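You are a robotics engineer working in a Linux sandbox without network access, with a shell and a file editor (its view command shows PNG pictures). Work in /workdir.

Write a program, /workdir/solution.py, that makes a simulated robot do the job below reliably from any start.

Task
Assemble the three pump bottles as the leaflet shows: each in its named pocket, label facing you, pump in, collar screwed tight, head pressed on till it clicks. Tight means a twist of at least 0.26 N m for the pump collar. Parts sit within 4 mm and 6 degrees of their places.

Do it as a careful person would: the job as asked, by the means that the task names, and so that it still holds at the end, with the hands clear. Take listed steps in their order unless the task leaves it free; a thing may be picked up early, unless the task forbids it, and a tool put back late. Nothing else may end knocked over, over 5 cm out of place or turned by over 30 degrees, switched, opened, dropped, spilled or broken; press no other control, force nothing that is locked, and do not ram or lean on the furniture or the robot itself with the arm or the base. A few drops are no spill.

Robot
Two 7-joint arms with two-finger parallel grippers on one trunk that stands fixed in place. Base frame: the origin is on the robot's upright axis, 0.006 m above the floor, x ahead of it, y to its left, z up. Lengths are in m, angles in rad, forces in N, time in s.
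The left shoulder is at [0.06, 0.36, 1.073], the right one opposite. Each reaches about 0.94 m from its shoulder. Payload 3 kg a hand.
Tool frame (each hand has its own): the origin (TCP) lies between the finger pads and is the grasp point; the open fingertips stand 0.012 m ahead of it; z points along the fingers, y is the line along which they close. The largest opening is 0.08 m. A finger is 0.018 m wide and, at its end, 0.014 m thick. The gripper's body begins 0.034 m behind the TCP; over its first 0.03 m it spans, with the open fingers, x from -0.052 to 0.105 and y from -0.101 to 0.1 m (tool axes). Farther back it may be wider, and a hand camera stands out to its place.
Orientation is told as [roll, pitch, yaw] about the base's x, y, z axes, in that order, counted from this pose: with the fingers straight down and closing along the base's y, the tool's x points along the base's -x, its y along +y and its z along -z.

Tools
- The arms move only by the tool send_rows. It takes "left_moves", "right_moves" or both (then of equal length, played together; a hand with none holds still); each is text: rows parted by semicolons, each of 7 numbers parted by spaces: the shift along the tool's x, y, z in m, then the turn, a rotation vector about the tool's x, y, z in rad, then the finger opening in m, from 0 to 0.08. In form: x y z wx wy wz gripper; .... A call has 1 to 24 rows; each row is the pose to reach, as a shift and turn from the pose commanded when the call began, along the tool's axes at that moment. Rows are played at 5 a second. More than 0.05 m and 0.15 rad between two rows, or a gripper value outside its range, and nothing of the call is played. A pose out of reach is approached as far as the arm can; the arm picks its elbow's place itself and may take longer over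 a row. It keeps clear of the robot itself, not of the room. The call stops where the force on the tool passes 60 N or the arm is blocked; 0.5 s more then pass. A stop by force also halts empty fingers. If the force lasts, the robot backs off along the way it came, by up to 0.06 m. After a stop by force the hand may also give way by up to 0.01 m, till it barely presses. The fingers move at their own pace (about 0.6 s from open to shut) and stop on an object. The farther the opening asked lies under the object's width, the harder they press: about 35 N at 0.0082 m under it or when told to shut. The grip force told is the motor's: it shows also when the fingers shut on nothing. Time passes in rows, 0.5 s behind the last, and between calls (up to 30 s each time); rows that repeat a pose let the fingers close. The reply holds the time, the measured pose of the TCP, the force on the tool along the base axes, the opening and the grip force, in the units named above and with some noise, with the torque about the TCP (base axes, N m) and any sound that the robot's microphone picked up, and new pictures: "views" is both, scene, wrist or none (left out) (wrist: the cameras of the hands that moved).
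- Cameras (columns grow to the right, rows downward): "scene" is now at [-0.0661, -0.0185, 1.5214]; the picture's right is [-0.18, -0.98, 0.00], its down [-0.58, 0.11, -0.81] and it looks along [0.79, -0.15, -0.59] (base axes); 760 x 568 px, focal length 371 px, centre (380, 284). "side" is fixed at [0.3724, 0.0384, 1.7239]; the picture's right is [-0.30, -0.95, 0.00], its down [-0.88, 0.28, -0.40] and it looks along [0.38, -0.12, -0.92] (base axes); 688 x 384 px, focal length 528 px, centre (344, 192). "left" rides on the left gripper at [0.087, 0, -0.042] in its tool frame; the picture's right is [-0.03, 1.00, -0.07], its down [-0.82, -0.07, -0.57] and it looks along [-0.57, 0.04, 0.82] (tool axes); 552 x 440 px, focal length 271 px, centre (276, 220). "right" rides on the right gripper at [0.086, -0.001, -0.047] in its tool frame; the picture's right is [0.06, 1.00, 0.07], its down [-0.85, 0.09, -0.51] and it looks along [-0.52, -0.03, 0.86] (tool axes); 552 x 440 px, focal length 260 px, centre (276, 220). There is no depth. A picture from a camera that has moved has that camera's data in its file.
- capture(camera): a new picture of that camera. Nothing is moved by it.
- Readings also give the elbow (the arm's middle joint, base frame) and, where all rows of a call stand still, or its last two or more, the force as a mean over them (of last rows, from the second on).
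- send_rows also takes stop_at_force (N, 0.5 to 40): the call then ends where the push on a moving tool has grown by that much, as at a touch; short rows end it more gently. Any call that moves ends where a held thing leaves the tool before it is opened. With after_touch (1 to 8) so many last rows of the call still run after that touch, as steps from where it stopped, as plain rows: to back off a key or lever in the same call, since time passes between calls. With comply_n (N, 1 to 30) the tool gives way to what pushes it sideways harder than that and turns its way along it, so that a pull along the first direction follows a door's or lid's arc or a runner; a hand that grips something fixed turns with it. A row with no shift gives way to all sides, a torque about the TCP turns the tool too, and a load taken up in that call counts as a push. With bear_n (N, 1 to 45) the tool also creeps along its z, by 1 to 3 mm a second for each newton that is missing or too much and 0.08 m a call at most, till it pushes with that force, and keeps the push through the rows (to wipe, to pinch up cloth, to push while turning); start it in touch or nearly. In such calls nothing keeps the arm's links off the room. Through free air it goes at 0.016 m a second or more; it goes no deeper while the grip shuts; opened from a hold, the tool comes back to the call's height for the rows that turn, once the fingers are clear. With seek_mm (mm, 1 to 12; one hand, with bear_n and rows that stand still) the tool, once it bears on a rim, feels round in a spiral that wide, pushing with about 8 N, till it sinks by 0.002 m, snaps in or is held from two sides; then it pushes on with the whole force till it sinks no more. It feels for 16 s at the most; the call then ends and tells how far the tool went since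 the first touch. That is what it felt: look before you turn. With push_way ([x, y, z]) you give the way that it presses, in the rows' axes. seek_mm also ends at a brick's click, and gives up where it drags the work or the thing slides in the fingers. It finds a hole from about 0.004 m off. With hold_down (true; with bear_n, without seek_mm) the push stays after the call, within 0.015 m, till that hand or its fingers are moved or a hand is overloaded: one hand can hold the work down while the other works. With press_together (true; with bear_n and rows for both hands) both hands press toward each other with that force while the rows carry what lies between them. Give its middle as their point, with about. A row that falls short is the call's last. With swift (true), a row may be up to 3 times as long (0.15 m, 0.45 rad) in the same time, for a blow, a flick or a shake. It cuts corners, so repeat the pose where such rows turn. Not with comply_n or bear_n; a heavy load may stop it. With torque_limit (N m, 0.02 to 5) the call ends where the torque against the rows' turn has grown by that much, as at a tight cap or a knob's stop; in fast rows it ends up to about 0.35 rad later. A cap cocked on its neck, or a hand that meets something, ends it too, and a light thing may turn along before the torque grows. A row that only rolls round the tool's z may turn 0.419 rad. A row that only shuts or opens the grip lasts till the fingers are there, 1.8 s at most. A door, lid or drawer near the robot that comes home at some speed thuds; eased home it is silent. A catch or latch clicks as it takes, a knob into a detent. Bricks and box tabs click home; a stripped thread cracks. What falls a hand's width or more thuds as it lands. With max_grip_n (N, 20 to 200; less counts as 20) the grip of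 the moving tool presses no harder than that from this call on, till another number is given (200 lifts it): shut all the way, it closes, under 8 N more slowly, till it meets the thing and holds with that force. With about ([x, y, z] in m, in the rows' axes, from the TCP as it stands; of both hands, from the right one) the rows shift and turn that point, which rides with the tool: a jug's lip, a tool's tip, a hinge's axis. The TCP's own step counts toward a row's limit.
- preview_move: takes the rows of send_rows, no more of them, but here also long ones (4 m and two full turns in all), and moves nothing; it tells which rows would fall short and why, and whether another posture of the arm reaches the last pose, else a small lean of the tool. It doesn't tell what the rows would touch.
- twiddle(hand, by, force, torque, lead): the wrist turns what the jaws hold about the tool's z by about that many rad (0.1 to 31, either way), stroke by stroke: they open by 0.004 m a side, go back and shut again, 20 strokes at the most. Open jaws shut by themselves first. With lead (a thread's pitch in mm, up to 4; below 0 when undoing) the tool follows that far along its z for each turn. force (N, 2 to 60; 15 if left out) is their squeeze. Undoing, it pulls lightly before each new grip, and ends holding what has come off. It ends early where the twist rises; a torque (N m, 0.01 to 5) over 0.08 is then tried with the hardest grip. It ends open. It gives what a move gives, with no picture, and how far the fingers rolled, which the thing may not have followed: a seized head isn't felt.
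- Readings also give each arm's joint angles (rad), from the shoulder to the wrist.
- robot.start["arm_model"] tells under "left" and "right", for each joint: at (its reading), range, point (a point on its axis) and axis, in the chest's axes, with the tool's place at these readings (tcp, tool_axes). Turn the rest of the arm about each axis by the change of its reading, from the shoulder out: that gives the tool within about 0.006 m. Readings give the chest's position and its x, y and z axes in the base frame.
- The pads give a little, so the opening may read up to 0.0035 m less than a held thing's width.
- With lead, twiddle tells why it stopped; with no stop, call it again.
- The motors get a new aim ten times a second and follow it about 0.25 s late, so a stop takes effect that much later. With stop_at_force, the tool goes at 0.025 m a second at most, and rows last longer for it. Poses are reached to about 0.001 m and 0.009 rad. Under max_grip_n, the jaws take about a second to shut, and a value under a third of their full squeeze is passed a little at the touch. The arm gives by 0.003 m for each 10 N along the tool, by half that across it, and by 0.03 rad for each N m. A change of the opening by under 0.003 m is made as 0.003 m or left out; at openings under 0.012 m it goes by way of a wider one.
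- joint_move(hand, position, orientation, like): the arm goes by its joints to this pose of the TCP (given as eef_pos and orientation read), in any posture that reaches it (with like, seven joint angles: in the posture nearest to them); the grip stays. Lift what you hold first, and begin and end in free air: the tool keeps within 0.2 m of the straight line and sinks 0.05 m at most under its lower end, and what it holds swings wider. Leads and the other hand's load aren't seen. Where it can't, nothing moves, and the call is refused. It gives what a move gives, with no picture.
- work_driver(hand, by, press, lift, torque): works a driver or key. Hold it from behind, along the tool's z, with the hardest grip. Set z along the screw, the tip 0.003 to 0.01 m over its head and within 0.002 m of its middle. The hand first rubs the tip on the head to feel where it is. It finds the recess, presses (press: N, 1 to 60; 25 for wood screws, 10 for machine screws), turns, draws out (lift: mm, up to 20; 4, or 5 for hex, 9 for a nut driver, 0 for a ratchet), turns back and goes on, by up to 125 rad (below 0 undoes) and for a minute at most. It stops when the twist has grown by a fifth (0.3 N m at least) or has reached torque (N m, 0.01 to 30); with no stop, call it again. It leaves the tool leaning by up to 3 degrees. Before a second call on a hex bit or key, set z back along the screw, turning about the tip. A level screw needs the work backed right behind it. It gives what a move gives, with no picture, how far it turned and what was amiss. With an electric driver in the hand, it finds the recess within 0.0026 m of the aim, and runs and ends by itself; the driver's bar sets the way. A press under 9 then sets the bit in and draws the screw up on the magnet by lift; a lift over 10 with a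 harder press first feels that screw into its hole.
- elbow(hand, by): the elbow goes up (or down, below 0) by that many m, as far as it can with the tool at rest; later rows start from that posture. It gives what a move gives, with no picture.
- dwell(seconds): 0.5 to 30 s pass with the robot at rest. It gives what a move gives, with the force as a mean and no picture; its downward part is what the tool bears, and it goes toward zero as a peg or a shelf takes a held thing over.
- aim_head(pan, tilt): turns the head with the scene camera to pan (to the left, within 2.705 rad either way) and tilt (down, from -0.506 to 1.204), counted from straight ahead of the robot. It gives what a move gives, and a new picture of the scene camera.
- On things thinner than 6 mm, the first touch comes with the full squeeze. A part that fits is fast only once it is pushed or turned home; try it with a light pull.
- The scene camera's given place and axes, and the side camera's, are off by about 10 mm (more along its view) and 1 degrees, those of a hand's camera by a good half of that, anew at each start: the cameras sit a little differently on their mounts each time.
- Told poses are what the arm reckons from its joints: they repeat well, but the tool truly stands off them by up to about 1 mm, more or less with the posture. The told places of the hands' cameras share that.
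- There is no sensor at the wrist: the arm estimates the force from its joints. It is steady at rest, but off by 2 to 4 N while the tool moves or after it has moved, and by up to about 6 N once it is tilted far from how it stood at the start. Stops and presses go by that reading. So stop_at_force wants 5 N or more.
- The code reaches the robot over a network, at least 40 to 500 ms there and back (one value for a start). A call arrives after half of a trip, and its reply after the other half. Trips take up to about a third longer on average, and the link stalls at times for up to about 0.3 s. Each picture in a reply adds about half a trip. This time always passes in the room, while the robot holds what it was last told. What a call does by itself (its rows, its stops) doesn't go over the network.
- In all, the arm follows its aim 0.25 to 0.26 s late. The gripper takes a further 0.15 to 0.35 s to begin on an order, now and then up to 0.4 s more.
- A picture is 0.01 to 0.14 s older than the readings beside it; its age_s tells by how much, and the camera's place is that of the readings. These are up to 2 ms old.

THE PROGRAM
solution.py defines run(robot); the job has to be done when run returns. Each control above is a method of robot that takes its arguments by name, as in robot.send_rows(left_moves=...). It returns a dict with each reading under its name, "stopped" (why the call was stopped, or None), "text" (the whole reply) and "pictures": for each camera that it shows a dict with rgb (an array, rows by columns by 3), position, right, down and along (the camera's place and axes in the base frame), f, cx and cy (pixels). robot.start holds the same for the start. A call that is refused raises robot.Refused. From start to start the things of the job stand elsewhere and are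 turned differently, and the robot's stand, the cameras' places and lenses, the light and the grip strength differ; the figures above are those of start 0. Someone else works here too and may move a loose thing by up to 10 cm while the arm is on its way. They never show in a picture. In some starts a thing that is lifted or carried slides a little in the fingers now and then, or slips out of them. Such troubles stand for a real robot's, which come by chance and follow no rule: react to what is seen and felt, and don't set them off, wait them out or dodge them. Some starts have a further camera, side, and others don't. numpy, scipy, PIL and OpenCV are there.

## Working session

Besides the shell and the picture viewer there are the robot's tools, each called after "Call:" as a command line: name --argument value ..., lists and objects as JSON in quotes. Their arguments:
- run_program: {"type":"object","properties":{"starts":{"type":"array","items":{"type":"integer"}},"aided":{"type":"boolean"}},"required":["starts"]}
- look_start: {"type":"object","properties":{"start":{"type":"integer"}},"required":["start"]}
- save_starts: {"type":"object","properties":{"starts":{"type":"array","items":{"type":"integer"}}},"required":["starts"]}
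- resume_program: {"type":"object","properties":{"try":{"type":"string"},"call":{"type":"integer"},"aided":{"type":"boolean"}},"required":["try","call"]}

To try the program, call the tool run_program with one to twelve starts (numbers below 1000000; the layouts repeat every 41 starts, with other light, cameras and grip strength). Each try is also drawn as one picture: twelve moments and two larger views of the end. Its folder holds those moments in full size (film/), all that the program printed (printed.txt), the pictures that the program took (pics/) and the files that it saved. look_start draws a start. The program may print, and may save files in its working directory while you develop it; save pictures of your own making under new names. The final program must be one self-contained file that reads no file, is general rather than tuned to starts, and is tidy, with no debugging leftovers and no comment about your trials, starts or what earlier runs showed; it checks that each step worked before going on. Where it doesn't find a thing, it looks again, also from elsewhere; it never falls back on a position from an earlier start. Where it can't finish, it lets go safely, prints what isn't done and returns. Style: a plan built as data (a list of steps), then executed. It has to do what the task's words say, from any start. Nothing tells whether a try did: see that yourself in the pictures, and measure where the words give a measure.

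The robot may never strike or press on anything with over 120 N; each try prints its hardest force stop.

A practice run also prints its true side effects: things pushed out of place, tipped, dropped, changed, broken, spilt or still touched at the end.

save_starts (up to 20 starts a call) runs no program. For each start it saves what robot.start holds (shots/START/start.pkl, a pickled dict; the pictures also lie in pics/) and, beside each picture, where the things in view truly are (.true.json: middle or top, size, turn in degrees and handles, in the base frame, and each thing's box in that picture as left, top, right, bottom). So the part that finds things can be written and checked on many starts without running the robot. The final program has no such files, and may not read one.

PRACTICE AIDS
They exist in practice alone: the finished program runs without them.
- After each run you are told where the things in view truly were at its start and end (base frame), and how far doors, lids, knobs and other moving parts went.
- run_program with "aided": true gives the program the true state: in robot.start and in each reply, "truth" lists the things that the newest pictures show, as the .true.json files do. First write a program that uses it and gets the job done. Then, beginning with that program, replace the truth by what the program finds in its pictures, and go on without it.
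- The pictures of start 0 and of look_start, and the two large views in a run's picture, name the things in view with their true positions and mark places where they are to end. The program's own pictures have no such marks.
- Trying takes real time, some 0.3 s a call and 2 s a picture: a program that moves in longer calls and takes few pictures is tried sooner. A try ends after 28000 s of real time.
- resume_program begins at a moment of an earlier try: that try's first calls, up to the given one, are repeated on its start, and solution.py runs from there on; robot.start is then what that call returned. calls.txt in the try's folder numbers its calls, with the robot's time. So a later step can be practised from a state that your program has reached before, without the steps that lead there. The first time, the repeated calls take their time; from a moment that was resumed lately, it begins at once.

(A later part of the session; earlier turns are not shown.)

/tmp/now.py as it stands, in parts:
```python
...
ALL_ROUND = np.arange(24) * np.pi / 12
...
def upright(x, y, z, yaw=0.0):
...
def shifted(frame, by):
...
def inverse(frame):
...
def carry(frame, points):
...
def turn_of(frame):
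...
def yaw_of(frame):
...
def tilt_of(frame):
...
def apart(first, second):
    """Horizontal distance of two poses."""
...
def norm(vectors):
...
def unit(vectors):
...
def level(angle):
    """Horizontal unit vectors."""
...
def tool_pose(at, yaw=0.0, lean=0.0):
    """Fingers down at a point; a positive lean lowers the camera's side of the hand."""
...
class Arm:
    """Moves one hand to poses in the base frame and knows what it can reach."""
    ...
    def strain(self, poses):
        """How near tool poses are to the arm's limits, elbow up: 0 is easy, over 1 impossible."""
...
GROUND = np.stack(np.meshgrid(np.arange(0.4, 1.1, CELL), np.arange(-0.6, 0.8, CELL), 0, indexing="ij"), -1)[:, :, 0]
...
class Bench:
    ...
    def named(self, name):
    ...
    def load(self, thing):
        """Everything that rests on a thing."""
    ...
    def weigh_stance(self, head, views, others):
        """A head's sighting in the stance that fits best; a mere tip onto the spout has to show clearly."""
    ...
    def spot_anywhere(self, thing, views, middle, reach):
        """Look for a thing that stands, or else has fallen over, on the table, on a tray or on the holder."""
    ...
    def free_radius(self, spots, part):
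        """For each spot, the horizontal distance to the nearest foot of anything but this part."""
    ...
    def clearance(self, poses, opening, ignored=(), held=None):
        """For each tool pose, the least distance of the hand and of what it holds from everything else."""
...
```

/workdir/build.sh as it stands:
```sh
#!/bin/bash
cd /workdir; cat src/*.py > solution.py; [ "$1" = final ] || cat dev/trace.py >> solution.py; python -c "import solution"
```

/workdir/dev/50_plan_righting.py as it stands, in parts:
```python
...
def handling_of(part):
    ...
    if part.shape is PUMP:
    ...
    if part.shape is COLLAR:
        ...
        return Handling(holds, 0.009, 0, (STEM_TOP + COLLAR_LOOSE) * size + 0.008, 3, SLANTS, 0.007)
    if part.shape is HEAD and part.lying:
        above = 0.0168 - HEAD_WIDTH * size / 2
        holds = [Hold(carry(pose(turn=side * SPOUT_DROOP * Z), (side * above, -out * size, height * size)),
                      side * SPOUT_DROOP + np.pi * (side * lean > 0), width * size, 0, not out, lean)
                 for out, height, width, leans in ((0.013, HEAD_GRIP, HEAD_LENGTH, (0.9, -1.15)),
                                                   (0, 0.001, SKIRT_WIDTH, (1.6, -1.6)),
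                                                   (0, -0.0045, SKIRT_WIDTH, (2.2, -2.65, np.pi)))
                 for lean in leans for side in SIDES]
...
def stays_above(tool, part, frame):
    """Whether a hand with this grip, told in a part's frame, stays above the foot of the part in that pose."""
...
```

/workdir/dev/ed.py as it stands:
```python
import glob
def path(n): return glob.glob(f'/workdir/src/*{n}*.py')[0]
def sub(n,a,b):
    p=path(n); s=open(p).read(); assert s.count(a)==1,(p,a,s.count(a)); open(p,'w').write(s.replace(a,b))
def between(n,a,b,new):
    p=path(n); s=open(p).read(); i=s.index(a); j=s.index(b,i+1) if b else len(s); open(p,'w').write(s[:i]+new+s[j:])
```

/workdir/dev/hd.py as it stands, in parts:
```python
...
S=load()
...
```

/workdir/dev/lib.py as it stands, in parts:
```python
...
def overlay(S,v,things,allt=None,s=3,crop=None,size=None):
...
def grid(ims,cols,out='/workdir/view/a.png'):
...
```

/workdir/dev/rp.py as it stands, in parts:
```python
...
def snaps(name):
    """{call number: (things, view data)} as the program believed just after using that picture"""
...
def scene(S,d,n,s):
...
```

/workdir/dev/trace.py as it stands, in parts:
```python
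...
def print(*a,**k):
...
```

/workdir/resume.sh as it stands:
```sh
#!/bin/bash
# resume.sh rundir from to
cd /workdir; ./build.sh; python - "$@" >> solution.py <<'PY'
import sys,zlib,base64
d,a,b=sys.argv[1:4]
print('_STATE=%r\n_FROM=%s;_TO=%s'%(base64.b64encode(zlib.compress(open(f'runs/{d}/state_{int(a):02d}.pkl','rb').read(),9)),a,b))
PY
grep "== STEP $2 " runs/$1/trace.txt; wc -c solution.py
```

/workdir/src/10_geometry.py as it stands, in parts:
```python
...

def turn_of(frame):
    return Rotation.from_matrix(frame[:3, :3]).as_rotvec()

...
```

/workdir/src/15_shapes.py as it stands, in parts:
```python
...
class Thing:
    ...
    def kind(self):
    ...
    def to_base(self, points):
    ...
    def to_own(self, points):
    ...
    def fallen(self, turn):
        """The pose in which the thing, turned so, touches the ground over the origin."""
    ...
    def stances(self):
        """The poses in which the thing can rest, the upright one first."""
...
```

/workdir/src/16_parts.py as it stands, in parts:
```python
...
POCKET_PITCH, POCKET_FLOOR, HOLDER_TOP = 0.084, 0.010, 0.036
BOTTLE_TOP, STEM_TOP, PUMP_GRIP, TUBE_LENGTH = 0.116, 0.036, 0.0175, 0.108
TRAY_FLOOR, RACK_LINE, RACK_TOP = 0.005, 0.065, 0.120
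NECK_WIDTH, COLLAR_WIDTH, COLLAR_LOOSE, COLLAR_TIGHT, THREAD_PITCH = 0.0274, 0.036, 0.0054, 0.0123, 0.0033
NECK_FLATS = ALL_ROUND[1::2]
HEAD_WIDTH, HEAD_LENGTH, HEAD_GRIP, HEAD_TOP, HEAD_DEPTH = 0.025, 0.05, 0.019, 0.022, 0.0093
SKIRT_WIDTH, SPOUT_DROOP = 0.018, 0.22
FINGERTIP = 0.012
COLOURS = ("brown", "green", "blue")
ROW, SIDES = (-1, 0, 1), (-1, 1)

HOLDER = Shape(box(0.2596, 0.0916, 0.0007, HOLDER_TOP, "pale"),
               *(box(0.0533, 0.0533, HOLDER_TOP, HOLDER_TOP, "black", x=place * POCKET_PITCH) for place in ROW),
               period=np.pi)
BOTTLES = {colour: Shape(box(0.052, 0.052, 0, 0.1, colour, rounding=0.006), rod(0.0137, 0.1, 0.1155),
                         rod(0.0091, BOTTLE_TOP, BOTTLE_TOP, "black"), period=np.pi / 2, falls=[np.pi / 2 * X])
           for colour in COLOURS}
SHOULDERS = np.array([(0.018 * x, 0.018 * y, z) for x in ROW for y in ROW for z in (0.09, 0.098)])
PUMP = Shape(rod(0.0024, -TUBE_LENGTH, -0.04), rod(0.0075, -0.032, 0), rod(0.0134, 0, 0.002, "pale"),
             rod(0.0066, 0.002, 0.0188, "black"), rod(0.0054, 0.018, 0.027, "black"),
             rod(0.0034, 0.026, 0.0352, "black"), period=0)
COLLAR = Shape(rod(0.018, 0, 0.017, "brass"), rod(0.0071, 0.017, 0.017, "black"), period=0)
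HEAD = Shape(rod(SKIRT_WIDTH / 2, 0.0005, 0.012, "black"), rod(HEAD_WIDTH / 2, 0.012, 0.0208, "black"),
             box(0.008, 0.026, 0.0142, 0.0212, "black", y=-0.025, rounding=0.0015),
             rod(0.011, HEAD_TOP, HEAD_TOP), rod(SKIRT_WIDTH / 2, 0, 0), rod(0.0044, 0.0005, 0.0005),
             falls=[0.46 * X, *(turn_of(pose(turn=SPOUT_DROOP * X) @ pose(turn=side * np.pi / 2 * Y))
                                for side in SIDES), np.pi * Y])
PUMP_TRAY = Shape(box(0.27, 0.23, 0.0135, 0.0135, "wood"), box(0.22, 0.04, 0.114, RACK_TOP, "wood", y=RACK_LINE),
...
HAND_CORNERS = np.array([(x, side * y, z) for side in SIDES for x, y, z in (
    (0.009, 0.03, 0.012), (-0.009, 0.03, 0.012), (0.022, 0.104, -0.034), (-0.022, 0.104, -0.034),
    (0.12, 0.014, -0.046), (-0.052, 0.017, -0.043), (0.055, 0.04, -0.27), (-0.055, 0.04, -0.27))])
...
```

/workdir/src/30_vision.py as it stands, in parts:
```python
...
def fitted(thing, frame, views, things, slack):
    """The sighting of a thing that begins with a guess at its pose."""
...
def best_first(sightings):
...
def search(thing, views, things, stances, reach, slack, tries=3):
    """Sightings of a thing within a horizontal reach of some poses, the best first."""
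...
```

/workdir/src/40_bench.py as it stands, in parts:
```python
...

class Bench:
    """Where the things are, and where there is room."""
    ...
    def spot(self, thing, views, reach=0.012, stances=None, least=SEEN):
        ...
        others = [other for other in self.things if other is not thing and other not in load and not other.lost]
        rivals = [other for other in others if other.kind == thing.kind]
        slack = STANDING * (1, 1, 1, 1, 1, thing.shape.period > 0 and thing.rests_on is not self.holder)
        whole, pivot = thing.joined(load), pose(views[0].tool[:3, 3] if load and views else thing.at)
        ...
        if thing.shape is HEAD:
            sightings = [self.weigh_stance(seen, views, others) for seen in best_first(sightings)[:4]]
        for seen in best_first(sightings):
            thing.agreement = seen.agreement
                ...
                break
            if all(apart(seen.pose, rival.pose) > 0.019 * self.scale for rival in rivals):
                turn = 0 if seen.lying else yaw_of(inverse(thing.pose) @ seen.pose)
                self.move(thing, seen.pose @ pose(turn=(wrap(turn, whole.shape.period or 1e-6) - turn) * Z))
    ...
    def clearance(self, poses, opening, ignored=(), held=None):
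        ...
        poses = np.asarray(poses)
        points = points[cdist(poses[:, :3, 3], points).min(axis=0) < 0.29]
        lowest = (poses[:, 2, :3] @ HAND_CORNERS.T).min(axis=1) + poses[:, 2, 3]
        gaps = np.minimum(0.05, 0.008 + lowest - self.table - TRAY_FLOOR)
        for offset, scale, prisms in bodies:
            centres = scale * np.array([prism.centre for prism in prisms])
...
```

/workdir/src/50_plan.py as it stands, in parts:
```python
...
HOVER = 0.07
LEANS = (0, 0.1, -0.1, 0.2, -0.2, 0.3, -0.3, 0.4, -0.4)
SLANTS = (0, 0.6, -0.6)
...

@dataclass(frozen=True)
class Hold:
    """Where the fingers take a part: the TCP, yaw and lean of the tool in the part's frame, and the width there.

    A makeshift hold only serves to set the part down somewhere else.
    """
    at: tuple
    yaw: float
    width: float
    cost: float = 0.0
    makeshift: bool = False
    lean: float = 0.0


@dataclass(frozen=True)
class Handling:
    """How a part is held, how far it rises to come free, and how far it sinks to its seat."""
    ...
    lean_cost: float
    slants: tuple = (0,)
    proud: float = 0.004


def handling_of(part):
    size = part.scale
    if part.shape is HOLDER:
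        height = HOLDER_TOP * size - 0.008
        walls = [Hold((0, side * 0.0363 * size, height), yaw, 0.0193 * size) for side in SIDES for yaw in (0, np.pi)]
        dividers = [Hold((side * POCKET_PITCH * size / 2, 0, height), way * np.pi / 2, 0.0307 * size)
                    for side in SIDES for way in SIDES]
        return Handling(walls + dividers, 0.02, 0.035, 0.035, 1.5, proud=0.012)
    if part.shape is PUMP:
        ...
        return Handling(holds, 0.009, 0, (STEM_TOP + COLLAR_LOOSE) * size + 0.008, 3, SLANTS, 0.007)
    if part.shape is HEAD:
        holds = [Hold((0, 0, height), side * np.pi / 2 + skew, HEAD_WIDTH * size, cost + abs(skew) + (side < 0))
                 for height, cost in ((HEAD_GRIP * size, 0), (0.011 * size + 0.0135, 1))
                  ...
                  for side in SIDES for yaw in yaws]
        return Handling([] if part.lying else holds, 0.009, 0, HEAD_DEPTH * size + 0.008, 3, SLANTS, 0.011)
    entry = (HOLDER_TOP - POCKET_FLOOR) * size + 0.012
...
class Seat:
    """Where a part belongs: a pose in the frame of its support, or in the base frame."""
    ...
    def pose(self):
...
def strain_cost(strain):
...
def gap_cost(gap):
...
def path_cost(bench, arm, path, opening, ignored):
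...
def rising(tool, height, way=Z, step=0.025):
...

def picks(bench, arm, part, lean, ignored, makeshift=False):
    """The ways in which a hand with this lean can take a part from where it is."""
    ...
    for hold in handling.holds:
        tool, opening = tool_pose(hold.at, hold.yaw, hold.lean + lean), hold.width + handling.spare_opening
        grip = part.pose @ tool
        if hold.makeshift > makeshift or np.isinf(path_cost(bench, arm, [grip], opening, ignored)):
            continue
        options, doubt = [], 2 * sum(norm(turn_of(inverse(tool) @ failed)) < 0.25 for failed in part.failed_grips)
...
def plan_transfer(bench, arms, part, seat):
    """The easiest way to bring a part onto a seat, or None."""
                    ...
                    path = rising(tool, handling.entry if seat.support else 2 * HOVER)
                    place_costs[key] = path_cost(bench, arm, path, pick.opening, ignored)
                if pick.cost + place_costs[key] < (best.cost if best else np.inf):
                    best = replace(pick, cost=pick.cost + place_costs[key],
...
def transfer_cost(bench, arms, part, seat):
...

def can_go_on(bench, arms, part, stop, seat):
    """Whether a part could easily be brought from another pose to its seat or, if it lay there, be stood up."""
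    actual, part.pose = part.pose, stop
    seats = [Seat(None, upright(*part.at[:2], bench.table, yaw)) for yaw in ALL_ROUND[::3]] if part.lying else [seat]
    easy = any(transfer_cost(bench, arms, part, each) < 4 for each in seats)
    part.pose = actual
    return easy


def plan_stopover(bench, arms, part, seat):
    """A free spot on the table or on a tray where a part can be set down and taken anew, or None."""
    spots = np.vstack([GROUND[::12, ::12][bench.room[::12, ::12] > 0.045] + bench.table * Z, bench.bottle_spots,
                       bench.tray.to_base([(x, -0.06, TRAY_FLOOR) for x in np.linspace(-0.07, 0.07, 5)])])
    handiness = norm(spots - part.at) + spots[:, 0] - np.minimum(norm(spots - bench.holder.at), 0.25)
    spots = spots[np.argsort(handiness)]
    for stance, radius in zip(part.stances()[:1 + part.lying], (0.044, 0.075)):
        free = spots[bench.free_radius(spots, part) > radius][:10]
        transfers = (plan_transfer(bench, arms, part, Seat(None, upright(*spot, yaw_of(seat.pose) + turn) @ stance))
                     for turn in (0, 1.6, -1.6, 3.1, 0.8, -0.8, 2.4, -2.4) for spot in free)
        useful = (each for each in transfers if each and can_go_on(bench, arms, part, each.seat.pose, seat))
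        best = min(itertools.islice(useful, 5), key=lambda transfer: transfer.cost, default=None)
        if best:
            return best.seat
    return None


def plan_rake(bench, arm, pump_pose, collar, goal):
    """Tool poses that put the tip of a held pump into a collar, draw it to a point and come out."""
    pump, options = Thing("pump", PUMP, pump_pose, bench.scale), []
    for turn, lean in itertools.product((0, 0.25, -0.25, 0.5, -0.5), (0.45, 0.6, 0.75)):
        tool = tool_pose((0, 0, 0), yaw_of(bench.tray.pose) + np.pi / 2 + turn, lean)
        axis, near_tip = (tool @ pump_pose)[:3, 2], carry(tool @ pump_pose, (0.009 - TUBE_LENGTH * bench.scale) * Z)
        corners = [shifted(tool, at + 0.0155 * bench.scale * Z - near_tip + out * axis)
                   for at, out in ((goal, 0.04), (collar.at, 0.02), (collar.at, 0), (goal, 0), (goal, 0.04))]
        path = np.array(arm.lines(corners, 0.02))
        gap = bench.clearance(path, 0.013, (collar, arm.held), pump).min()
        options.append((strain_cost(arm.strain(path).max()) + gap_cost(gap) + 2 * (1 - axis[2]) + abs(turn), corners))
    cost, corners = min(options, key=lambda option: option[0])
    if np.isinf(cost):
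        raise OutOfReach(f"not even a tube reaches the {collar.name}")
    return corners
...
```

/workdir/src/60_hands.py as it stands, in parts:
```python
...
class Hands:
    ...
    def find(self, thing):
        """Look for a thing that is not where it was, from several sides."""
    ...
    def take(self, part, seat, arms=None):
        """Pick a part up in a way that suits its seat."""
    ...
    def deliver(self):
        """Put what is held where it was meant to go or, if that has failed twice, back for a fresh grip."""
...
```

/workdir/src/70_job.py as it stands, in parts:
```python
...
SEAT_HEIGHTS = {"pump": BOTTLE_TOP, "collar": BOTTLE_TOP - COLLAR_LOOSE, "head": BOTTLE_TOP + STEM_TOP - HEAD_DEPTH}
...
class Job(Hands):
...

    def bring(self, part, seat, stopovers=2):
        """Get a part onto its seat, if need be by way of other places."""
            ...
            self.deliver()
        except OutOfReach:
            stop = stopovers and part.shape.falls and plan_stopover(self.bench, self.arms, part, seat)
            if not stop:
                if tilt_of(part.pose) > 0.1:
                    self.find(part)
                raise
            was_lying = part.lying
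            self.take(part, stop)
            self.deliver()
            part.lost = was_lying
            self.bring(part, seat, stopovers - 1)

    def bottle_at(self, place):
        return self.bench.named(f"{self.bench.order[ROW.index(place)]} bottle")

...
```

View /workdir/view/a.png

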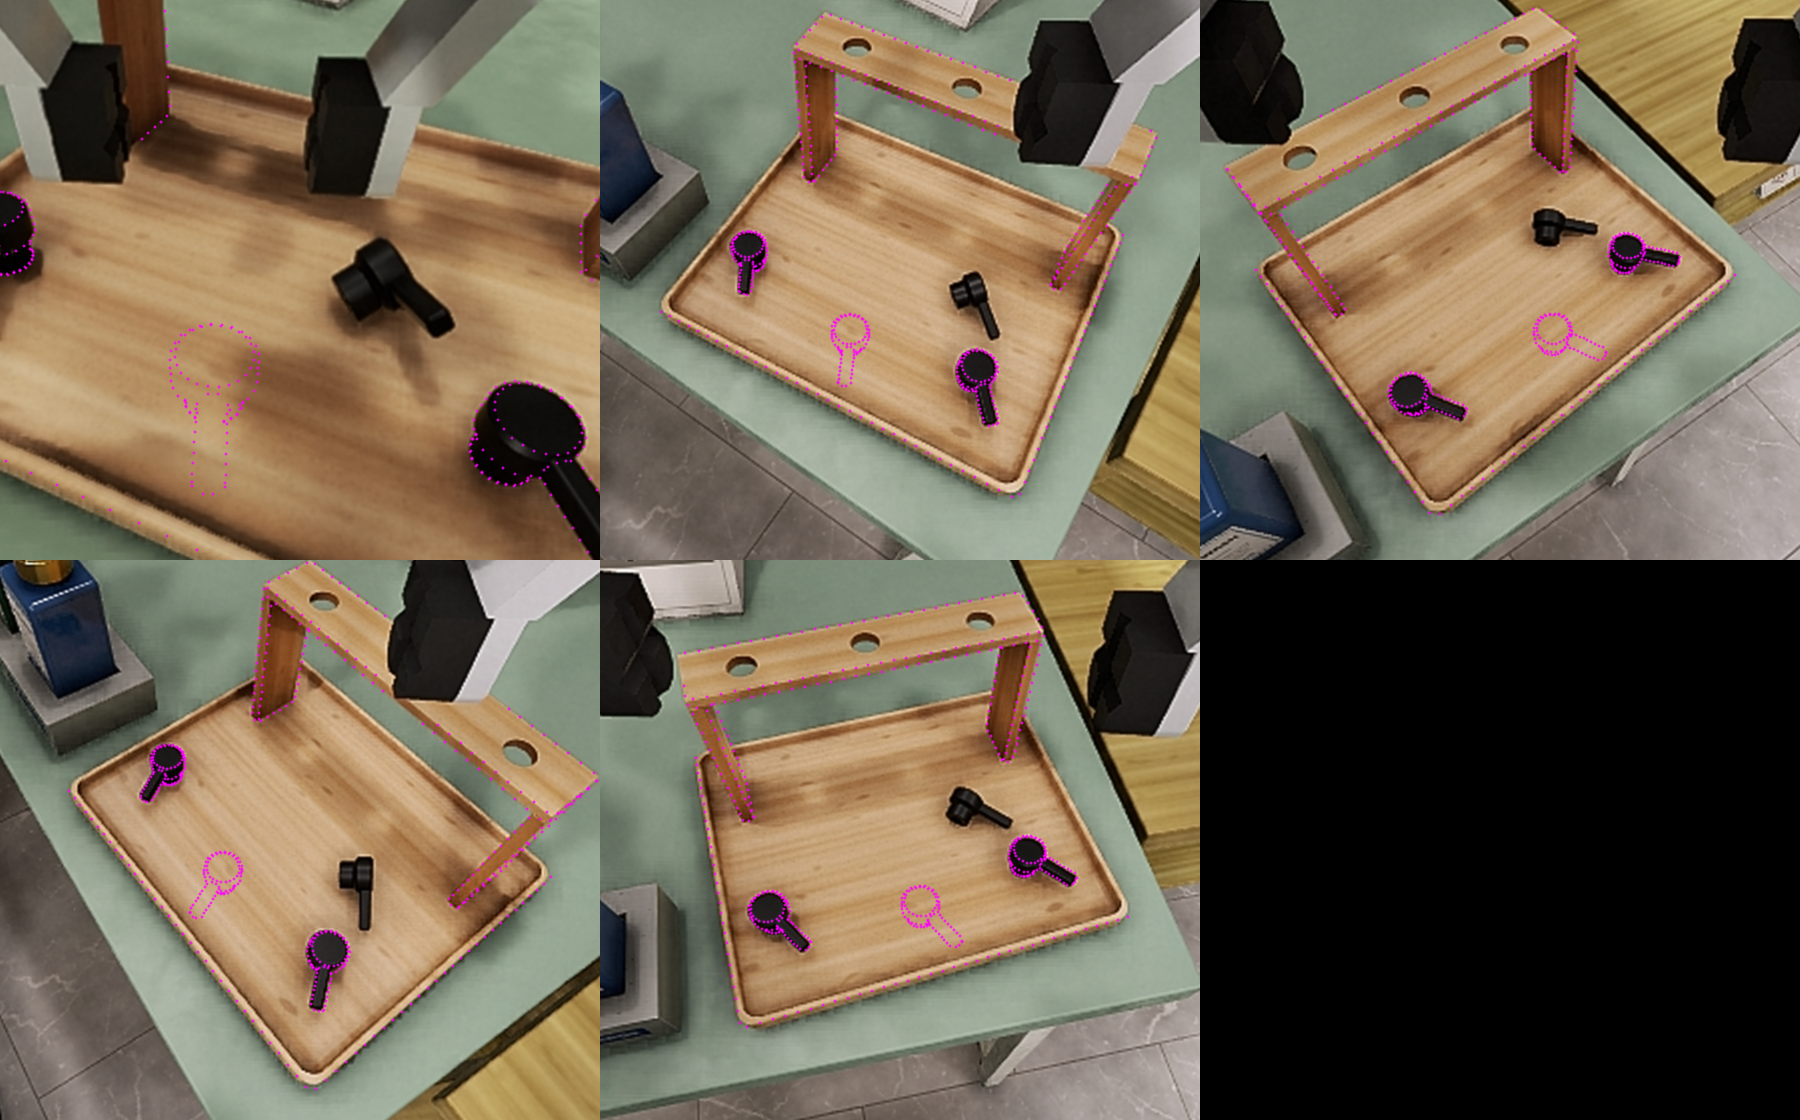

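```bash
cd /workdir/dev && cp -r ../src /tmp/src_076 && cat ../src/*.py > final_076.py && cat > z24.py <<'E'
from hd import *
import time
d,sn=rp.snaps('076_start358')
B,_=rp.scene(S,d,0,sn[476]); V={n:rp.scene(S,d,0,sn[n])[1] for n in (470,474,476,479,481,484,486)}
h=B.named('third head'); others=[t for t in B.things if t is not h]
at=B.tray.to_base((0.05,0.0,S.TRAY_FLOOR)); R=[]
for st in h.stances()[2:4]:
    t=time.time()
    s=S.search(h,[V[474],V[476]],others,[S.upright(*at,y)@st for y in np.arange(35)*.18],0.03,S.LYING,tries=2)
    print([round(x.agreement,2) for x in s],time.time()-t); R+=s
b=S.best_first(R)[0]
print(b.pose, B.tray.to_own(b.at))
b=S.fitted(b,b.pose,list(V.values()),others,S.LYING); print(b.agreement,b.pose,B.tray.to_own(b.at), b.to_base(S.HEAD.points)[:,2].min()-at[2])
for st in h.stances(): print(st[2])
pickle.dump(b.pose,open('/tmp/p358.pkl','wb'))
grid([overlay(S,V[n],[b],B.things,s=5,crop=b.to_base((0,-.01,.01)),size=(500,500)) for n in (470,474,476)],3)
E
python z24.py
```

```text
[np.float64(0.59), np.float64(0.47)] 0.4550161361694336
[np.float64(0.66), np.float64(0.42)] 0.5819463729858398
[[ 0.3545  0.5503  0.756   0.7062]
 [ 0.0466  0.7971 -0.6021 -0.1779]
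 [-0.9339  0.2487  0.2569  0.7439]
 [ 0.      0.      0.      1.    ]] [ 0.0433 -0.0046  0.0138]
0.5703745179356013 [[ 0.3438  0.5653  0.7498  0.7065]
 [ 0.0224  0.7934 -0.6083 -0.1779]
 [-0.9388  0.2259  0.2601  0.7435]
 [ 0.      0.      0.      1.    ]] [ 0.0433 -0.0043  0.0134] -0.0005739890470135567
[0. 0. 1. 0.]
[0.     0.4439 0.8961 0.004 ]
[0.9759 0.2182 0.     0.0121]
[-0.9759  0.2182  0.      0.0121]
[-0.      0.     -1.      0.0212]
```

View /workdir/view/a.png

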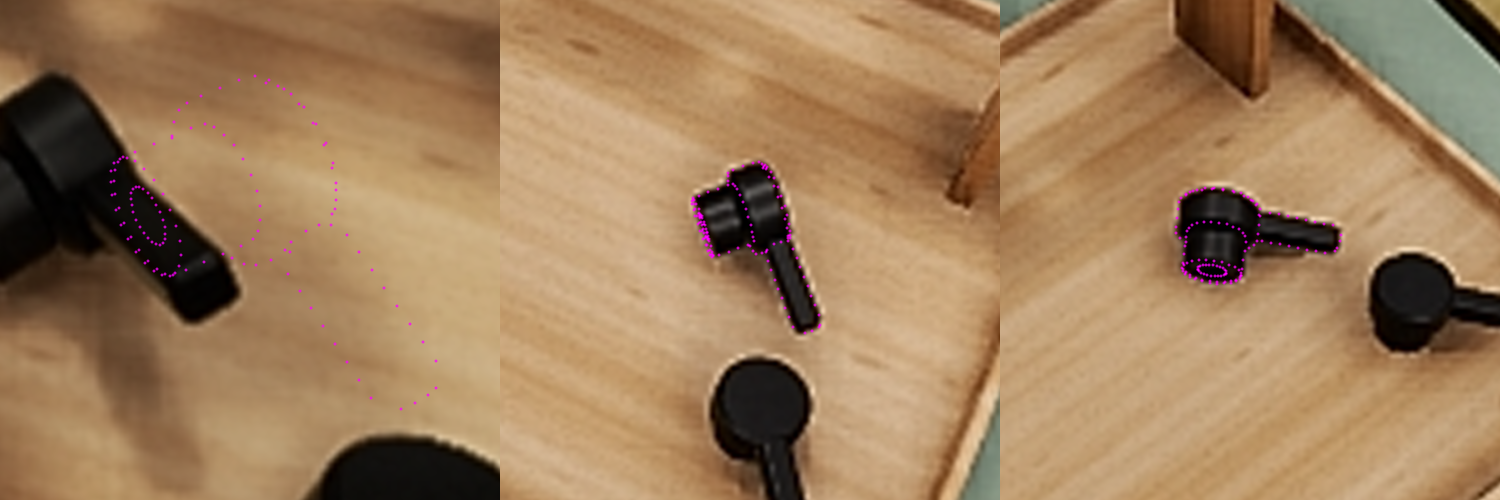

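```bash
cd /workdir/dev && python z9.py; python - <<'E'
import pickle,numpy as np
np.set_printoptions(precision=3,suppress=True)
for i in (1,2):
    for k,p in pickle.load(open(f'/tmp/p{i}.pkl','rb')).items(): print(i,k,p[2],p[:2,3])
E
grep -h -i "head" ../runs/070_start329/*.txt | grep -i tilt | cut -c1-250 | head
```

```text
far True second head 0.71 [ 0.6449 -0.3148  0.7483] up [-0.  0. -1.] 12s
468 True second head 0.68 [ 0.6443 -0.3145  0.7483] up [-0.  0. -1.] 13s
468 True first head 0.68 [ 0.6417 -0.2892  0.7483] up [0. 0. 1.] 15s
475 True second head 0.73 [ 0.6452 -0.314   0.7483] up [-0.  0. -1.] 16s
475 True first head 0.46 [ 0.6169 -0.2995  0.7471] up [-1.   0.2  0. ] 18s
far True first head 0.62 [ 0.6546 -0.273   0.7471] up [-1.   0.2  0. ] 56s
482 True first head 0.76 [ 0.6545 -0.2734  0.7471] up [-1.   0.2  0. ] 58s
484 True first head 0.71 [ 0.6541 -0.2732  0.7471] up [-1.   0.2  0. ] 60s
1 second head [-0.     0.    -1.     0.759] [ 0.652 -0.305]
1 first head [0.    0.    1.    0.738] [ 0.644 -0.277]
2 second head [-0.     0.    -1.     0.759] [ 0.652 -0.304]
2 first head [-0.976  0.218  0.     0.75 ] [ 0.67  -0.273]
```

View /workdir/view/a.png

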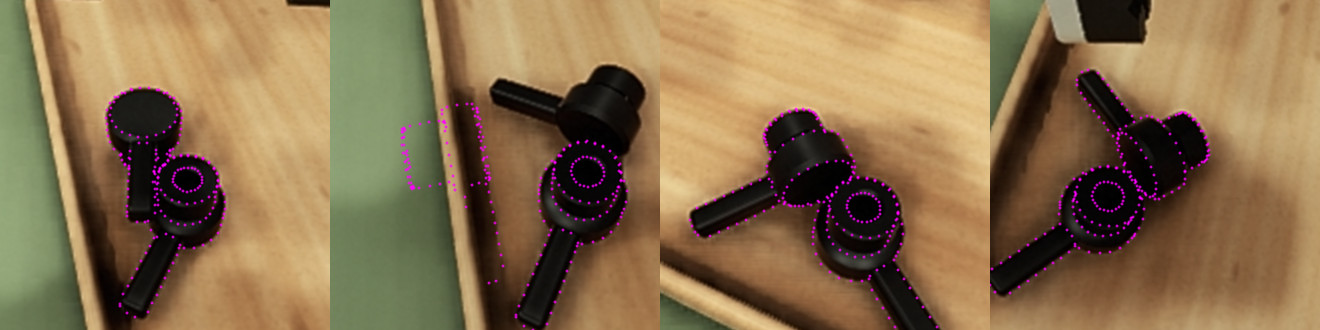

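```bash
cd /workdir/dev && cat > e1.py <<'E'
from ed import *
sub('16','SKIRT_WIDTH, SPOUT_DROOP = 0.018, 0.22','SKIRT_WIDTH, SPOUT_DROOP = 0.018, 0.24')
sub('16','''ROW, SIDES = (-1, 0, 1), (-1, 1)

''','''ROW, SIDES = (-1, 0, 1), (-1, 1)


def rolled(*angles):
    """The turns of a head that has rolled to either side by these angles, its spout drooping to the ground."""
    return [turn_of(pose(turn=side * angle * Y) @ pose(turn=side * SPOUT_DROOP * Z))
            for angle in angles for side in SIDES]


''')
sub('16','''             falls=[0.46 * X, *(turn_of(pose(turn=SPOUT_DROOP * X) @ pose(turn=side * np.pi / 2 * Y))
                                for side in SIDES), np.pi * Y])''','''             falls=[0.46 * X, *rolled(1.3, np.pi / 2), np.pi * Y])''')
sub('40','''        rivals = [other for other in others if other.kind == thing.kind]
''','')
sub('40','''            sightings = [self.weigh_stance(seen, views, others) for seen in best_first(sightings)[:4]]
''','''            sightings = [seen for seen in best_first(sightings) if not mistaken(seen, others)]
            sightings = [self.weigh_stance(seen, views, others) for seen in sightings[:4]]
''')
sub('40','''            if all(apart(seen.pose, rival.pose) > 0.019 * self.scale for rival in rivals):
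''','''            if not mistaken(seen, others):
''')
sub('40','''class Bench:''','''def mistaken(seen, others):
    """Whether a sighting is that of another, known thing of the same kind."""
    middle = (seen.shape is HEAD) * HEAD_TOP / 2 * Z
    return any(np.hypot(*(seen.to_base(middle) - other.to_base(middle))[:2]) < 0.018 * seen.scale
               for other in others if other.kind == seen.kind)


class Bench:''')
E
python e1.py; cat > z25.py <<'E'
from hd import *
import time
d,sn=rp.snaps('076_start358'); ims=[]
for a,b in ((474,476),(479,481),(484,486)):
    B,_=rp.scene(S,d,0,sn[a]); V=[rp.scene(S,d,0,sn[n])[1] for n in (a,b)]
    h=B.named('third head'); t=time.time()
    ok=B.spot_anywhere(h,V,S.upright(*h.at[:2],B.table),.18)
    print(ok,'%.2f'%h.agreement,h.pose[2],h.at,S.yaw_of(h.pose),'%.0fs'%(time.time()-t))
E
python z25.py
```

```text
True 0.66 [-0.9359  0.229   0.2675  0.744 ] [ 0.7062 -0.1778  0.744 ] -0.4396692549406802 12s
True 0.66 [-0.9359  0.229   0.2675  0.744 ] [ 0.7065 -0.1778  0.744 ] -0.4495259124675506 12s
True 0.62 [-0.9359  0.229   0.2675  0.744 ] [ 0.7058 -0.1777  0.744 ] -0.4272510484420382 41s
```

```bash
cd /workdir/dev && cat > e2.py <<'E'
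from ed import *
sub('50','''    slants: tuple = (0,)
    proud: float = 0.004

''','''    slants: tuple = (0,)
    proud: float = 0.004


def rolling_holds(size, out, height, width, *leans):
    """Holds along a head's spout, about which it can be rolled; the fingers close level when it lies."""
    above = 0.0168 - HEAD_WIDTH * size / 2
    return [Hold(carry(pose(turn=side * SPOUT_DROOP * Z), (side * above, -out * size, height * size)),
                 side * SPOUT_DROOP + np.pi * (side * lean > 0), width * size, 1.5, True, lean)
            for lean in leans for side in SIDES]

''')
sub('50','''    if part.shape is HEAD:
        holds = [Hold((0, 0, height)''','''    if part.shape is HEAD and part.lying:
        holds = [*rolling_holds(size, 0.013, HEAD_GRIP, HEAD_LENGTH, 0.75, -1.15),
                 *rolling_holds(size, 0, -0.001, SKIRT_WIDTH, 1.5, -1.5),
                 *rolling_holds(size, 0, -0.0045, SKIRT_WIDTH, 2.25, -2.65, np.pi)]
        return Handling(holds, 0.01, 0, 0.02, 1, SLANTS, 0.011)
    if part.shape is HEAD:
        holds = [Hold((0, 0, height)''')
sub('50','''        return Handling([] if part.lying else holds, 0.009''','''        holds += rolling_holds(size, 0.013, HEAD_GRIP, HEAD_LENGTH, -0.6)
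        return Handling(holds, 0.009''')
sub('50','''def picks(bench''','''def stays_above(part, frames, tool):
    """Whether a hand with this grip stays above the foot of the part, in each of these poses of the part."""
    return lowest(frames @ tool, HAND_CORNERS) > lowest(frames, part.scale * part.shape.points) + 0.001


def picks(bench''')
sub('50','''        if hold.makeshift > makeshift or np.isinf(path_cost(bench, arm, [grip], opening, ignored)):
''','''        if (hold.makeshift and not (makeshift and stays_above(part, part.pose, tool))
                or np.isinf(path_cost(bench, arm, [grip], opening, ignored))):
''')
sub('50','''                    place_costs[key] = path_cost(bench, arm, path, pick.opening, ignored)
''','''                    fits = seat.support or stays_above(part, seat.pose, pick.tool)
                    place_costs[key] = path_cost(bench, arm, path, pick.opening, ignored) if fits else np.inf
''')
sub('10','''def turn_of(frame):''','''def lowest(frames, points):
    """The height of the lowest of these points, carried by each pose."""
    return np.min(frames[..., 2, :3] @ points.T, axis=-1) + frames[..., 2, 3]


def turn_of(frame):''')
sub('40','''        lowest = (poses[:, 2, :3] @ HAND_CORNERS.T).min(axis=1) + poses[:, 2, 3]
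        gaps = np.minimum(0.05, 0.008 + lowest - self.table - TRAY_FLOOR)
''','''        gaps = np.minimum(0.05, 0.008 + lowest(poses, HAND_CORNERS) - self.table - TRAY_FLOOR)
''')
sub('40','''.min(axis=0) < 0.29]''','''.min(axis=0, initial=1) < 0.29]''')
between('50','def can_go_on','def plan_rake','''def can_go_on(bench, arms, part, stop, seat):
    """Whether a part could easily be brought to its seat from another pose."""
    actual, part.pose = part.pose, stop
    easy = transfer_cost(bench, arms, part, seat) < 4
    part.pose = actual
    return easy


def free_spots(bench, part, radius):
    """Points on the table or on a tray where there is room for a part, the handiest first."""
    on_tray = [(x, y, TRAY_FLOOR) for x in np.linspace(-0.07, 0.07, 5) for y in (-0.06, -0.03)[:1 + part.lying]]
    spots = np.vstack([GROUND[::12, ::12][bench.room[::12, ::12] > 0.045] + bench.table * Z, bench.bottle_spots,
                       bench.tray.to_base(on_tray)])
    spots = spots[bench.free_radius(spots, part) > radius]
    return spots[np.argsort(norm(spots - part.at) + spots[:, 0] - np.minimum(norm(spots - bench.holder.at), 0.25))]


def plan_stopover(bench, arms, part, seat):
    """A place where a standing part can be set down and taken anew, or None."""
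    spots = free_spots(bench, part, 0.044)[:10]
    transfers = (plan_transfer(bench, arms, part, Seat(None, upright(*spot, yaw_of(seat.pose) + turn)))
                 for turn in (0, 1.6, -1.6, 3.1, 0.8, -0.8, 2.4, -2.4) for spot in spots)
    useful = (each for each in transfers if each and can_go_on(bench, arms, part, each.seat.pose, seat))
    best = min(itertools.islice(useful, 5), key=lambda transfer: transfer.cost, default=None)
    return best and best.seat


def grip_costs(bench, arms, part, frames):
    """For each grip of each hand, how hard it is to take or to leave a part in each of these poses."""
    handling, costs = handling_of(part), {}
    for hold, lean in itertools.product(handling.holds, LEANS):
        tool = tool_pose(hold.at, hold.yaw, hold.lean + lean)
        paths = np.array(rising(frames @ tool, 2 * HOVER, step=0.05))
        cost = np.array([strain_cost(arm.strain(paths).max(axis=0)) for arm in arms])
        gaps = np.where(np.isfinite(cost).any(axis=0) & stays_above(part, frames, tool), 1.0, -1.0)
        for poses in paths:
            gaps[gaps > 0] = np.minimum(gaps[gaps > 0], bench.clearance(
                poses[gaps > 0], hold.width + handling.spare_opening, (part,)))
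        costs.update({(arm, tool.tobytes()): row for arm, row in zip(arms, cost + gap_cost(gaps))})
    return costs


def plan_righting(bench, arms, part):
    """The first place in the easiest chain of regrips that stands a lying part up, or None.

    A head may be let go a little short of a stance; it falls the last bit.
    """
    turns = [0 * Z, *(rolled(0.2, 1.3, np.pi / 2, 1.85) + [np.pi * Y] if part.shape is HEAD else part.shape.falls)]
    stances = [part.fallen(turn) for turn in turns if tilt_of(pose(turn=turn)) < tilt_of(part.pose) + 0.2]
    stops = np.array([upright(*spot, yaw) @ stance for stance in stances for spot in free_spots(
        bench, part, norm(carry(stance, part.scale * part.shape.points)[:, :2]).max() + 0.007)[:12]
                      for yaw in ALL_ROUND[::2]])
    costs = grip_costs(bench, arms, part, stops)
    table = np.array(list(costs.values()))
    to_go = np.array([5 * tilt_of(stop) if tilt_of(stop) < 0.7 else np.inf for stop in stops])
    for _ in range(3):
        to_go = np.minimum(to_go, 5 + np.min(table + np.min(table + to_go, axis=1)[:, None], axis=0))
    total = to_go + np.min([pick.cost + costs[arm, pick.tool.tobytes()] for arm in arms for lean in LEANS
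                            for pick in picks(bench, arm, part, lean, (part,), True)], axis=0, initial=np.inf)
    seats = (Seat(None, stops[index]) for index in np.argsort(total)[:20] if np.isfinite(total[index]))
    return next((seat for seat in seats if plan_transfer(bench, arms, part, seat)), None)


''')
E
python e2.py; cat > z26.py <<'E'
from hd import *
import time,sys
def setup(run,n=None):
    d,sn=rp.snaps(run)
    B,_=rp.scene(S,d,0,sn[n])
    class R: start=pickle.load(open(d+'/log.pkl','rb'))[0]
    return B,(S.Arm(R,'left'),S.Arm(R,'right'))
def chain(B,A,h,v=True):
    seat=S.Seat(B.named('green bottle'),S.pose(B.scale*S.SEAT_HEIGHTS['head']*S.Z))
    for i in range(6):
        t=time.time()
        if S.plan_transfer(B,A,h,seat): print('   on'); return i
        stop=S.plan_righting(B,A,h) if h.lying else S.plan_stopover(B,A,h,seat)
        if not stop: print('   none %.0fs'%(time.time()-t)); return -1
        tr=S.plan_transfer(B,A,h,stop); f=lambda p:S.tilt_of(p@tr.tool@S.FINGERS_DOWN)*np.sign(-(p@tr.tool)[2,0])
        print('   %s cost %.1f w %.3f leans %.2f %.2f to'%(tr.arm.side,tr.cost,tr.width,f(h.pose),f(tr.seat.pose)),B.tray.to_own(stop.pose[:3,3]).round(2),'tilt %.2f>%.2f %.0fs'%(S.tilt_of(h.pose),S.tilt_of(stop.pose),time.time()-t),flush=True)
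        h.pose=stop.pose; tl=S.tilt_of(h.pose)
        for a,b in((.2,0),(1.85,np.pi/2)):
            if abs(tl-a)<.01:
                foot=S.lowest(h.pose,h.scale*h.shape.points); ax=S.unit(np.cross(h.pose[:3,2],S.Z))
                h.pose=S.pose(h.at,ax*(a-b))@S.shifted(h.pose,-h.at); h.pose=S.shifted(h.pose,(foot-S.lowest(h.pose,h.scale*h.shape.points))*S.Z)
    return -2
if __name__=='__main__':
    B,A=setup('076_start358',476); h=B.named('third head'); p=pickle.load(open('/tmp/p358.pkl','rb'))
    h.pose=S.pose(p[:3,3],S.turn_of(S.pose(turn=(S.yaw_of(p)-S.yaw_of(h.stances()[3]))*S.Z)@h.stances()[3])); print(h.pose,p)
    chain(B,A,h)
    B,A=setup('076_start355',492); chain(B,A,B.named('first head'))
E
python z26.py
```

```text
[[ 0.3516  0.5656  0.7459  0.7065]
 [ 0.0195  0.7922 -0.6099 -0.1779]
 [-0.9359  0.229   0.2675  0.7435]
 [ 0.      0.      0.      1.    ]] [[ 0.3438  0.5653  0.7498  0.7065]
 [ 0.0224  0.7934 -0.6083 -0.1779]
 [-0.9388  0.2259  0.2601  0.7435]
 [ 0.      0.      0.      1.    ]]
   none 6s
   left cost 3.2 w 0.047 leans -0.90 -0.90 to [ 0.04 -0.06  0.  ] tilt 0.00>0.00 23s
   on
```

```bash
cd /workdir/dev && cat > z27.py <<'E'
from z26 import *
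B,A=setup('076_start358',476); h=B.named('third head'); p=pickle.load(open('/tmp/p358.pkl','rb'))
h.pose=S.pose(p[:3,3],S.turn_of(S.pose(turn=(S.yaw_of(p)-S.yaw_of(h.stances()[3]))*S.Z)@h.stances()[3]))
print(B.scale,(S.inverse(B.tray.pose)@h.pose))
for hold in S.handling_of(h).holds:
    o=[]
    for lean in sorted(S.LEANS):
        t=S.tool_pose(hold.at,hold.yaw,hold.lean+lean); g=h.pose@t
        o.append((A[0].strain(g),A[1].strain(g),1e3*(S.lowest(g,S.HAND_CORNERS)-S.lowest(h.pose,h.scale*h.shape.points)),1e3*B.clearance([g],hold.width+.01,(h,))[0]))
    if any(min(a,b)<1 and f>-3 for a,b,f,c in o): print('%.3f %.2f %.2f'%(hold.width,hold.yaw,hold.lean),' | '.join('%.1f %.1f f%.0f c%.0f'%x for x in o))
print([(p.arm.side,round(p.cost,1)) for a in A for l in S.LEANS for p in S.picks(B,a,h,l,(h,),True)])
E
python z27.py
```

```text
0.9626847830926191 [[ 0.0266 -0.7115  0.7022  0.0417]
 [ 0.3512  0.6644  0.6598 -0.0041]
 [-0.9359  0.229   0.2675  0.0129]
 [ 0.      0.      0.      1.    ]]
0.048 -0.24 0.75 8.7 1.4 f1 c-22 | 8.1 1.0 f3 c-22 | 7.4 0.5 f3 c-22 | 6.8 0.1 f3 c-22 | 6.2 0.0 f3 c-18 | 5.5 0.0 f3 c-14 | 4.9 0.0 f4 c-11 | 4.3 0.0 f4 c-12 | 3.6 0.0 f5 c-13
0.048 2.90 -1.15 1.6 0.0 f4 c-12 | 2.0 0.0 f5 c-13 | 2.5 0.0 f6 c-13 | 3.1 0.0 f6 c-13 | 3.6 0.0 f5 c-13 | 4.3 0.0 f4 c-12 | 4.9 0.0 f4 c-11 | 5.5 0.0 f3 c-12 | 6.2 0.0 f-5 c-18
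0.017 -0.24 1.50 3.4 0.0 f-1 c-8 | 2.8 0.0 f0 c-8 | 2.3 0.0 f1 c-7 | 1.8 0.0 f0 c-8 | 1.3 0.0 f-1 c-8 | 0.9 0.1 f-1 c-7 | 0.5 0.4 f-2 c-6 | 0.2 0.7 f-4 c-4 | 0.1 0.9 f-17 c-10
0.017 2.90 -1.50 0.5 0.0 f-2 c-2 | 0.5 0.0 f-2 c-8 | 0.6 0.0 f-2 c-13 | 0.9 0.0 f-1 c-13 | 1.3 0.0 f-1 c-12 | 1.8 0.0 f0 c-10 | 2.3 0.0 f1 c-10 | 2.8 0.0 f0 c-10 | 3.4 0.0 f-1 c-10
[]
```

```bash
cd /workdir/dev && cat > e3.py <<'E'
from ed import *
between('50','@dataclass(frozen=True)\nclass Hold','@dataclass(frozen=True)\nclass Handling','''@dataclass(frozen=True)
class Hold:
    """Where the fingers take a part: the tool's pose in the part's frame, and the width there.

    A makeshift hold only serves to set the part down somewhere else.
    """
    tool: np.ndarray
    width: float
    cost: float = 0.0
    makeshift: bool = False

    def leaning(self, lean):
        return self.tool @ pose(turn=-lean * Y)


''')
between('50','def rolling_holds','@dataclass\nclass Seat','''def head_holds(head):
    """A standing head is held across its cap or, as a makeshift, aslant, by its spout or from end to end."""
    size = head.scale
    holds = [Hold(tool_pose(height * Z, side * np.pi / 2 + skew), HEAD_WIDTH * size, cost + abs(skew) + (side < 0))
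             for height, cost in ((HEAD_GRIP * size, 0), (0.011 * size + 0.0135, 1))
             for side in SIDES for skew in (0, 0.25, -0.25, 0.5, -0.5)]
    endwise = np.pi / 2 + np.linspace(-0.36, 0.36, 5)
    return holds + [
        Hold(tool_pose(size * (HEAD_GRIP * Z - out * Y), side * np.pi / 2 + skew, lean), width * size, 1 - 2 * lean, True)
        for out, width, skews in ((0, HEAD_WIDTH + 0.002, (0.62, -0.62, 0.8, -0.8)), (0.029, 0.008, (0,)),
                                  (0.013, HEAD_LENGTH, endwise))
        for side in SIDES for skew in skews for lean in (0, -0.5)]


def lying_head_holds(head):
    """A lying head is carried across its body, and rolled with the fingers closing level along its spout."""
    size = head.scale
    foot = lowest(head.pose, size * HEAD.points)
    middle, heading = head.to_base(HEAD_TOP / 2 * Z), np.arctan2(-head.pose[0, 1], head.pose[1, 1])
    holds = [Hold(inverse(head.pose) @ tool_pose((*middle[:2], foot + LOWEST_GRIP), heading + side * np.pi / 2 + skew, lean),
                  (HEAD_WIDTH + 0.005 * abs(skew)) * size, abs(skew), True)
             for side in SIDES for skew in (0, 0.4, -0.4, 0.75, -0.75) for lean in (0, -0.5)]
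    for side, (out, height, width, leans) in itertools.product(SIDES, (
            (0.013, HEAD_GRIP, HEAD_LENGTH, (0.75, -1.15)), (0, -0.0045, SKIRT_WIDTH, (2.25, -2.65, np.pi)))):
        at = side * (LOWEST_GRIP - HEAD_WIDTH * size / 2), -out * size, height * size
        holds += [Hold(pose(turn=side * SPOUT_DROOP * Z) @ tool_pose(at, np.pi * (side * lean > 0), lean),
                       width * size, 0.5, True) for lean in leans]
    return holds


def handling_of(part):
    size = part.scale
    if part.shape is HOLDER:
        height = HOLDER_TOP * size - 0.008
        walls = [Hold(tool_pose((0, side * 0.0363 * size, height), yaw), 0.0193 * size)
                 for side in SIDES for yaw in (0, np.pi)]
        dividers = [Hold(tool_pose((side * POCKET_PITCH * size / 2, 0, height), way * np.pi / 2), 0.0307 * size)
                    for side in SIDES for way in SIDES]
        return Handling(walls + dividers, 0.02, 0.035, 0.035, 1.5, proud=0.012)
    if part.shape is PUMP:
        length = TUBE_LENGTH * size + 0.012
        holds = [Hold(tool_pose(PUMP_GRIP * Z, yaw), 0.0132 * size) for yaw in ALL_ROUND]
        return Handling(holds, 0.02, length, length, 6, proud=0.007)
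    if part.shape is COLLAR:
        holds = [Hold(tool_pose(height * Z, yaw), COLLAR_WIDTH * size, cost)
                 for height, cost in ((0.017, 0), (0.011 * size + 0.0135, 2)) for yaw in ALL_ROUND]
        return Handling(holds, 0.009, 0, (STEM_TOP + COLLAR_LOOSE) * size + 0.008, 3, SLANTS, 0.007)
    if part.shape is HEAD:
        if part.lying:
            return Handling(lying_head_holds(part), 0.012, 0, 0.02, 1, SLANTS, 0.011)
        return Handling(head_holds(part), 0.009, 0, HEAD_DEPTH * size + 0.008, 3, SLANTS, 0.011)
    entry = (HOLDER_TOP - POCKET_FLOOR) * size + 0.012
    if part.lying:
        holds = [Hold(tool_pose(size * (height * Z - 0.012 * np.sign(lean) * level(yaw)), yaw, lean), 0.052 * size, 0, True)
                 for height, leans in ((0.088, (0.8, -1.15)), (0.06, (1.6, -1.6)), (0.03, (1.6, -1.6)))
                 for lean in leans for yaw in ALL_ROUND[::6]]
        return Handling(holds, 0.02, HOVER, entry, 2)
    holds = [Hold(tool_pose((BOTTLE_TOP * size + 0.001) * Z, yaw), NECK_WIDTH * size) for yaw in NECK_FLATS]
    return Handling(holds, 0.02, 0.04, entry, 5)


''')
sub('50','tool, opening = tool_pose(hold.at, hold.yaw, hold.lean + lean), hold','tool, opening = hold.leaning(lean), hold')
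sub('50','        tool = tool_pose(hold.at, hold.yaw, hold.lean + lean)\n','        tool = hold.leaning(lean)\n')
E
python e3.py; python z26.py
```

```text
[[ 0.3516  0.5656  0.7459  0.7065]
 [ 0.0195  0.7922 -0.6099 -0.1779]
 [-0.9359  0.229   0.2675  0.7435]
 [ 0.      0.      0.      1.    ]] [[ 0.3438  0.5653  0.7498  0.7065]
 [ 0.0224  0.7934 -0.6083 -0.1779]
 [-0.9388  0.2259  0.2601  0.7435]
 [ 0.      0.      0.      1.    ]]Traceback (most recent call last):
  File "/workdir/dev/z26.py", line 26, in <module>
    chain(B,A,h)
    ~~~~~^^^^^^^
  File "/workdir/dev/z26.py", line 12, in chain
    if S.plan_transfer(B,A,h,seat): print('   on'); return i
       ~~~~~~~~~~~~~~~^^^^^^^^^^^^
  File "/workdir/src/50_plan.py", line 177, in plan_transfer
    handling, ignored = handling_of(part), [part, seat.support]
                        ~~~~~~~~~~~^^^^^^
  File "/workdir/src/50_plan.py", line 88, in handling_of
    return Handling(lying_head_holds(part), 0.012, 0, 0.02, 1, SLANTS, 0.011)
                    ~~~~~~~~~~~~~~~~^^^^^^
  File "/workdir/src/50_plan.py", line 58, in lying_head_holds
    holds = [Hold(inverse(head.pose) @ tool_pose((*middle[:2], foot + LOWEST_GRIP), heading + side * np.pi / 2 + skew, lean),
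                                                                      ^^^^^^^^^^^
NameError: name 'LOWEST_GRIP' is not defined
```

```bash
cd /workdir/dev && python - <<'E'
from ed import *
sub('16','FINGERTIP = 0.012\n','FINGERTIP, LOWEST_GRIP = 0.012, 0.017\n')
sub('50','((0.017, 0), (0.011 * size + 0.0135, 2))','((LOWEST_GRIP, 0), (0.011 * size + 0.0135, 2))')
E
sed -i 's/; print(h.pose,p)$//' z26.py; python z26.py
```

```text
   right cost 1.4 w 0.028 leans 0.30 0.30 to [-0.01 -0.07  0.01] tilt 1.30>1.30 22s
   right cost 1.2 w 0.048 leans -0.25 -0.25 to [ 0.01 -0.05  0.01] tilt 1.30>1.30 29s
   left cost 1.1 w 0.048 leans -0.85 0.45 to [-0.   -0.06  0.  ] tilt 1.30>0.00 28s
   on
   left cost 3.3 w 0.047 leans -0.60 -0.60 to [ 0.07 -0.06  0.  ] tilt 0.00>0.00 42s
   on
```

```bash
cd /workdir/dev && python - <<'E'
from ed import *
between('70','        except OutOfReach:\n            stop = stopovers','    def bottle_at','''        except OutOfReach:
            was_lying = part.lying
            stop = stopovers and part.shape.falls and (plan_righting(self.bench, self.arms, part) if was_lying else
                                                       plan_stopover(self.bench, self.arms, part, seat))
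            if not stop:
                if tilt_of(part.pose) > 0.1:
                    self.find(part)
                raise
            self.take(part, stop)
            self.deliver()
            part.lost = was_lying and part.kind == "bottle"
            self.bring(part, seat, stopovers - 1)

''')
sub('70','stopovers=2','stopovers=6')
E
cd ..; ./resume.sh 076_start358 14 17
```

```text
== STEP 14 put the left head on after call 468
137004 solution.py
```

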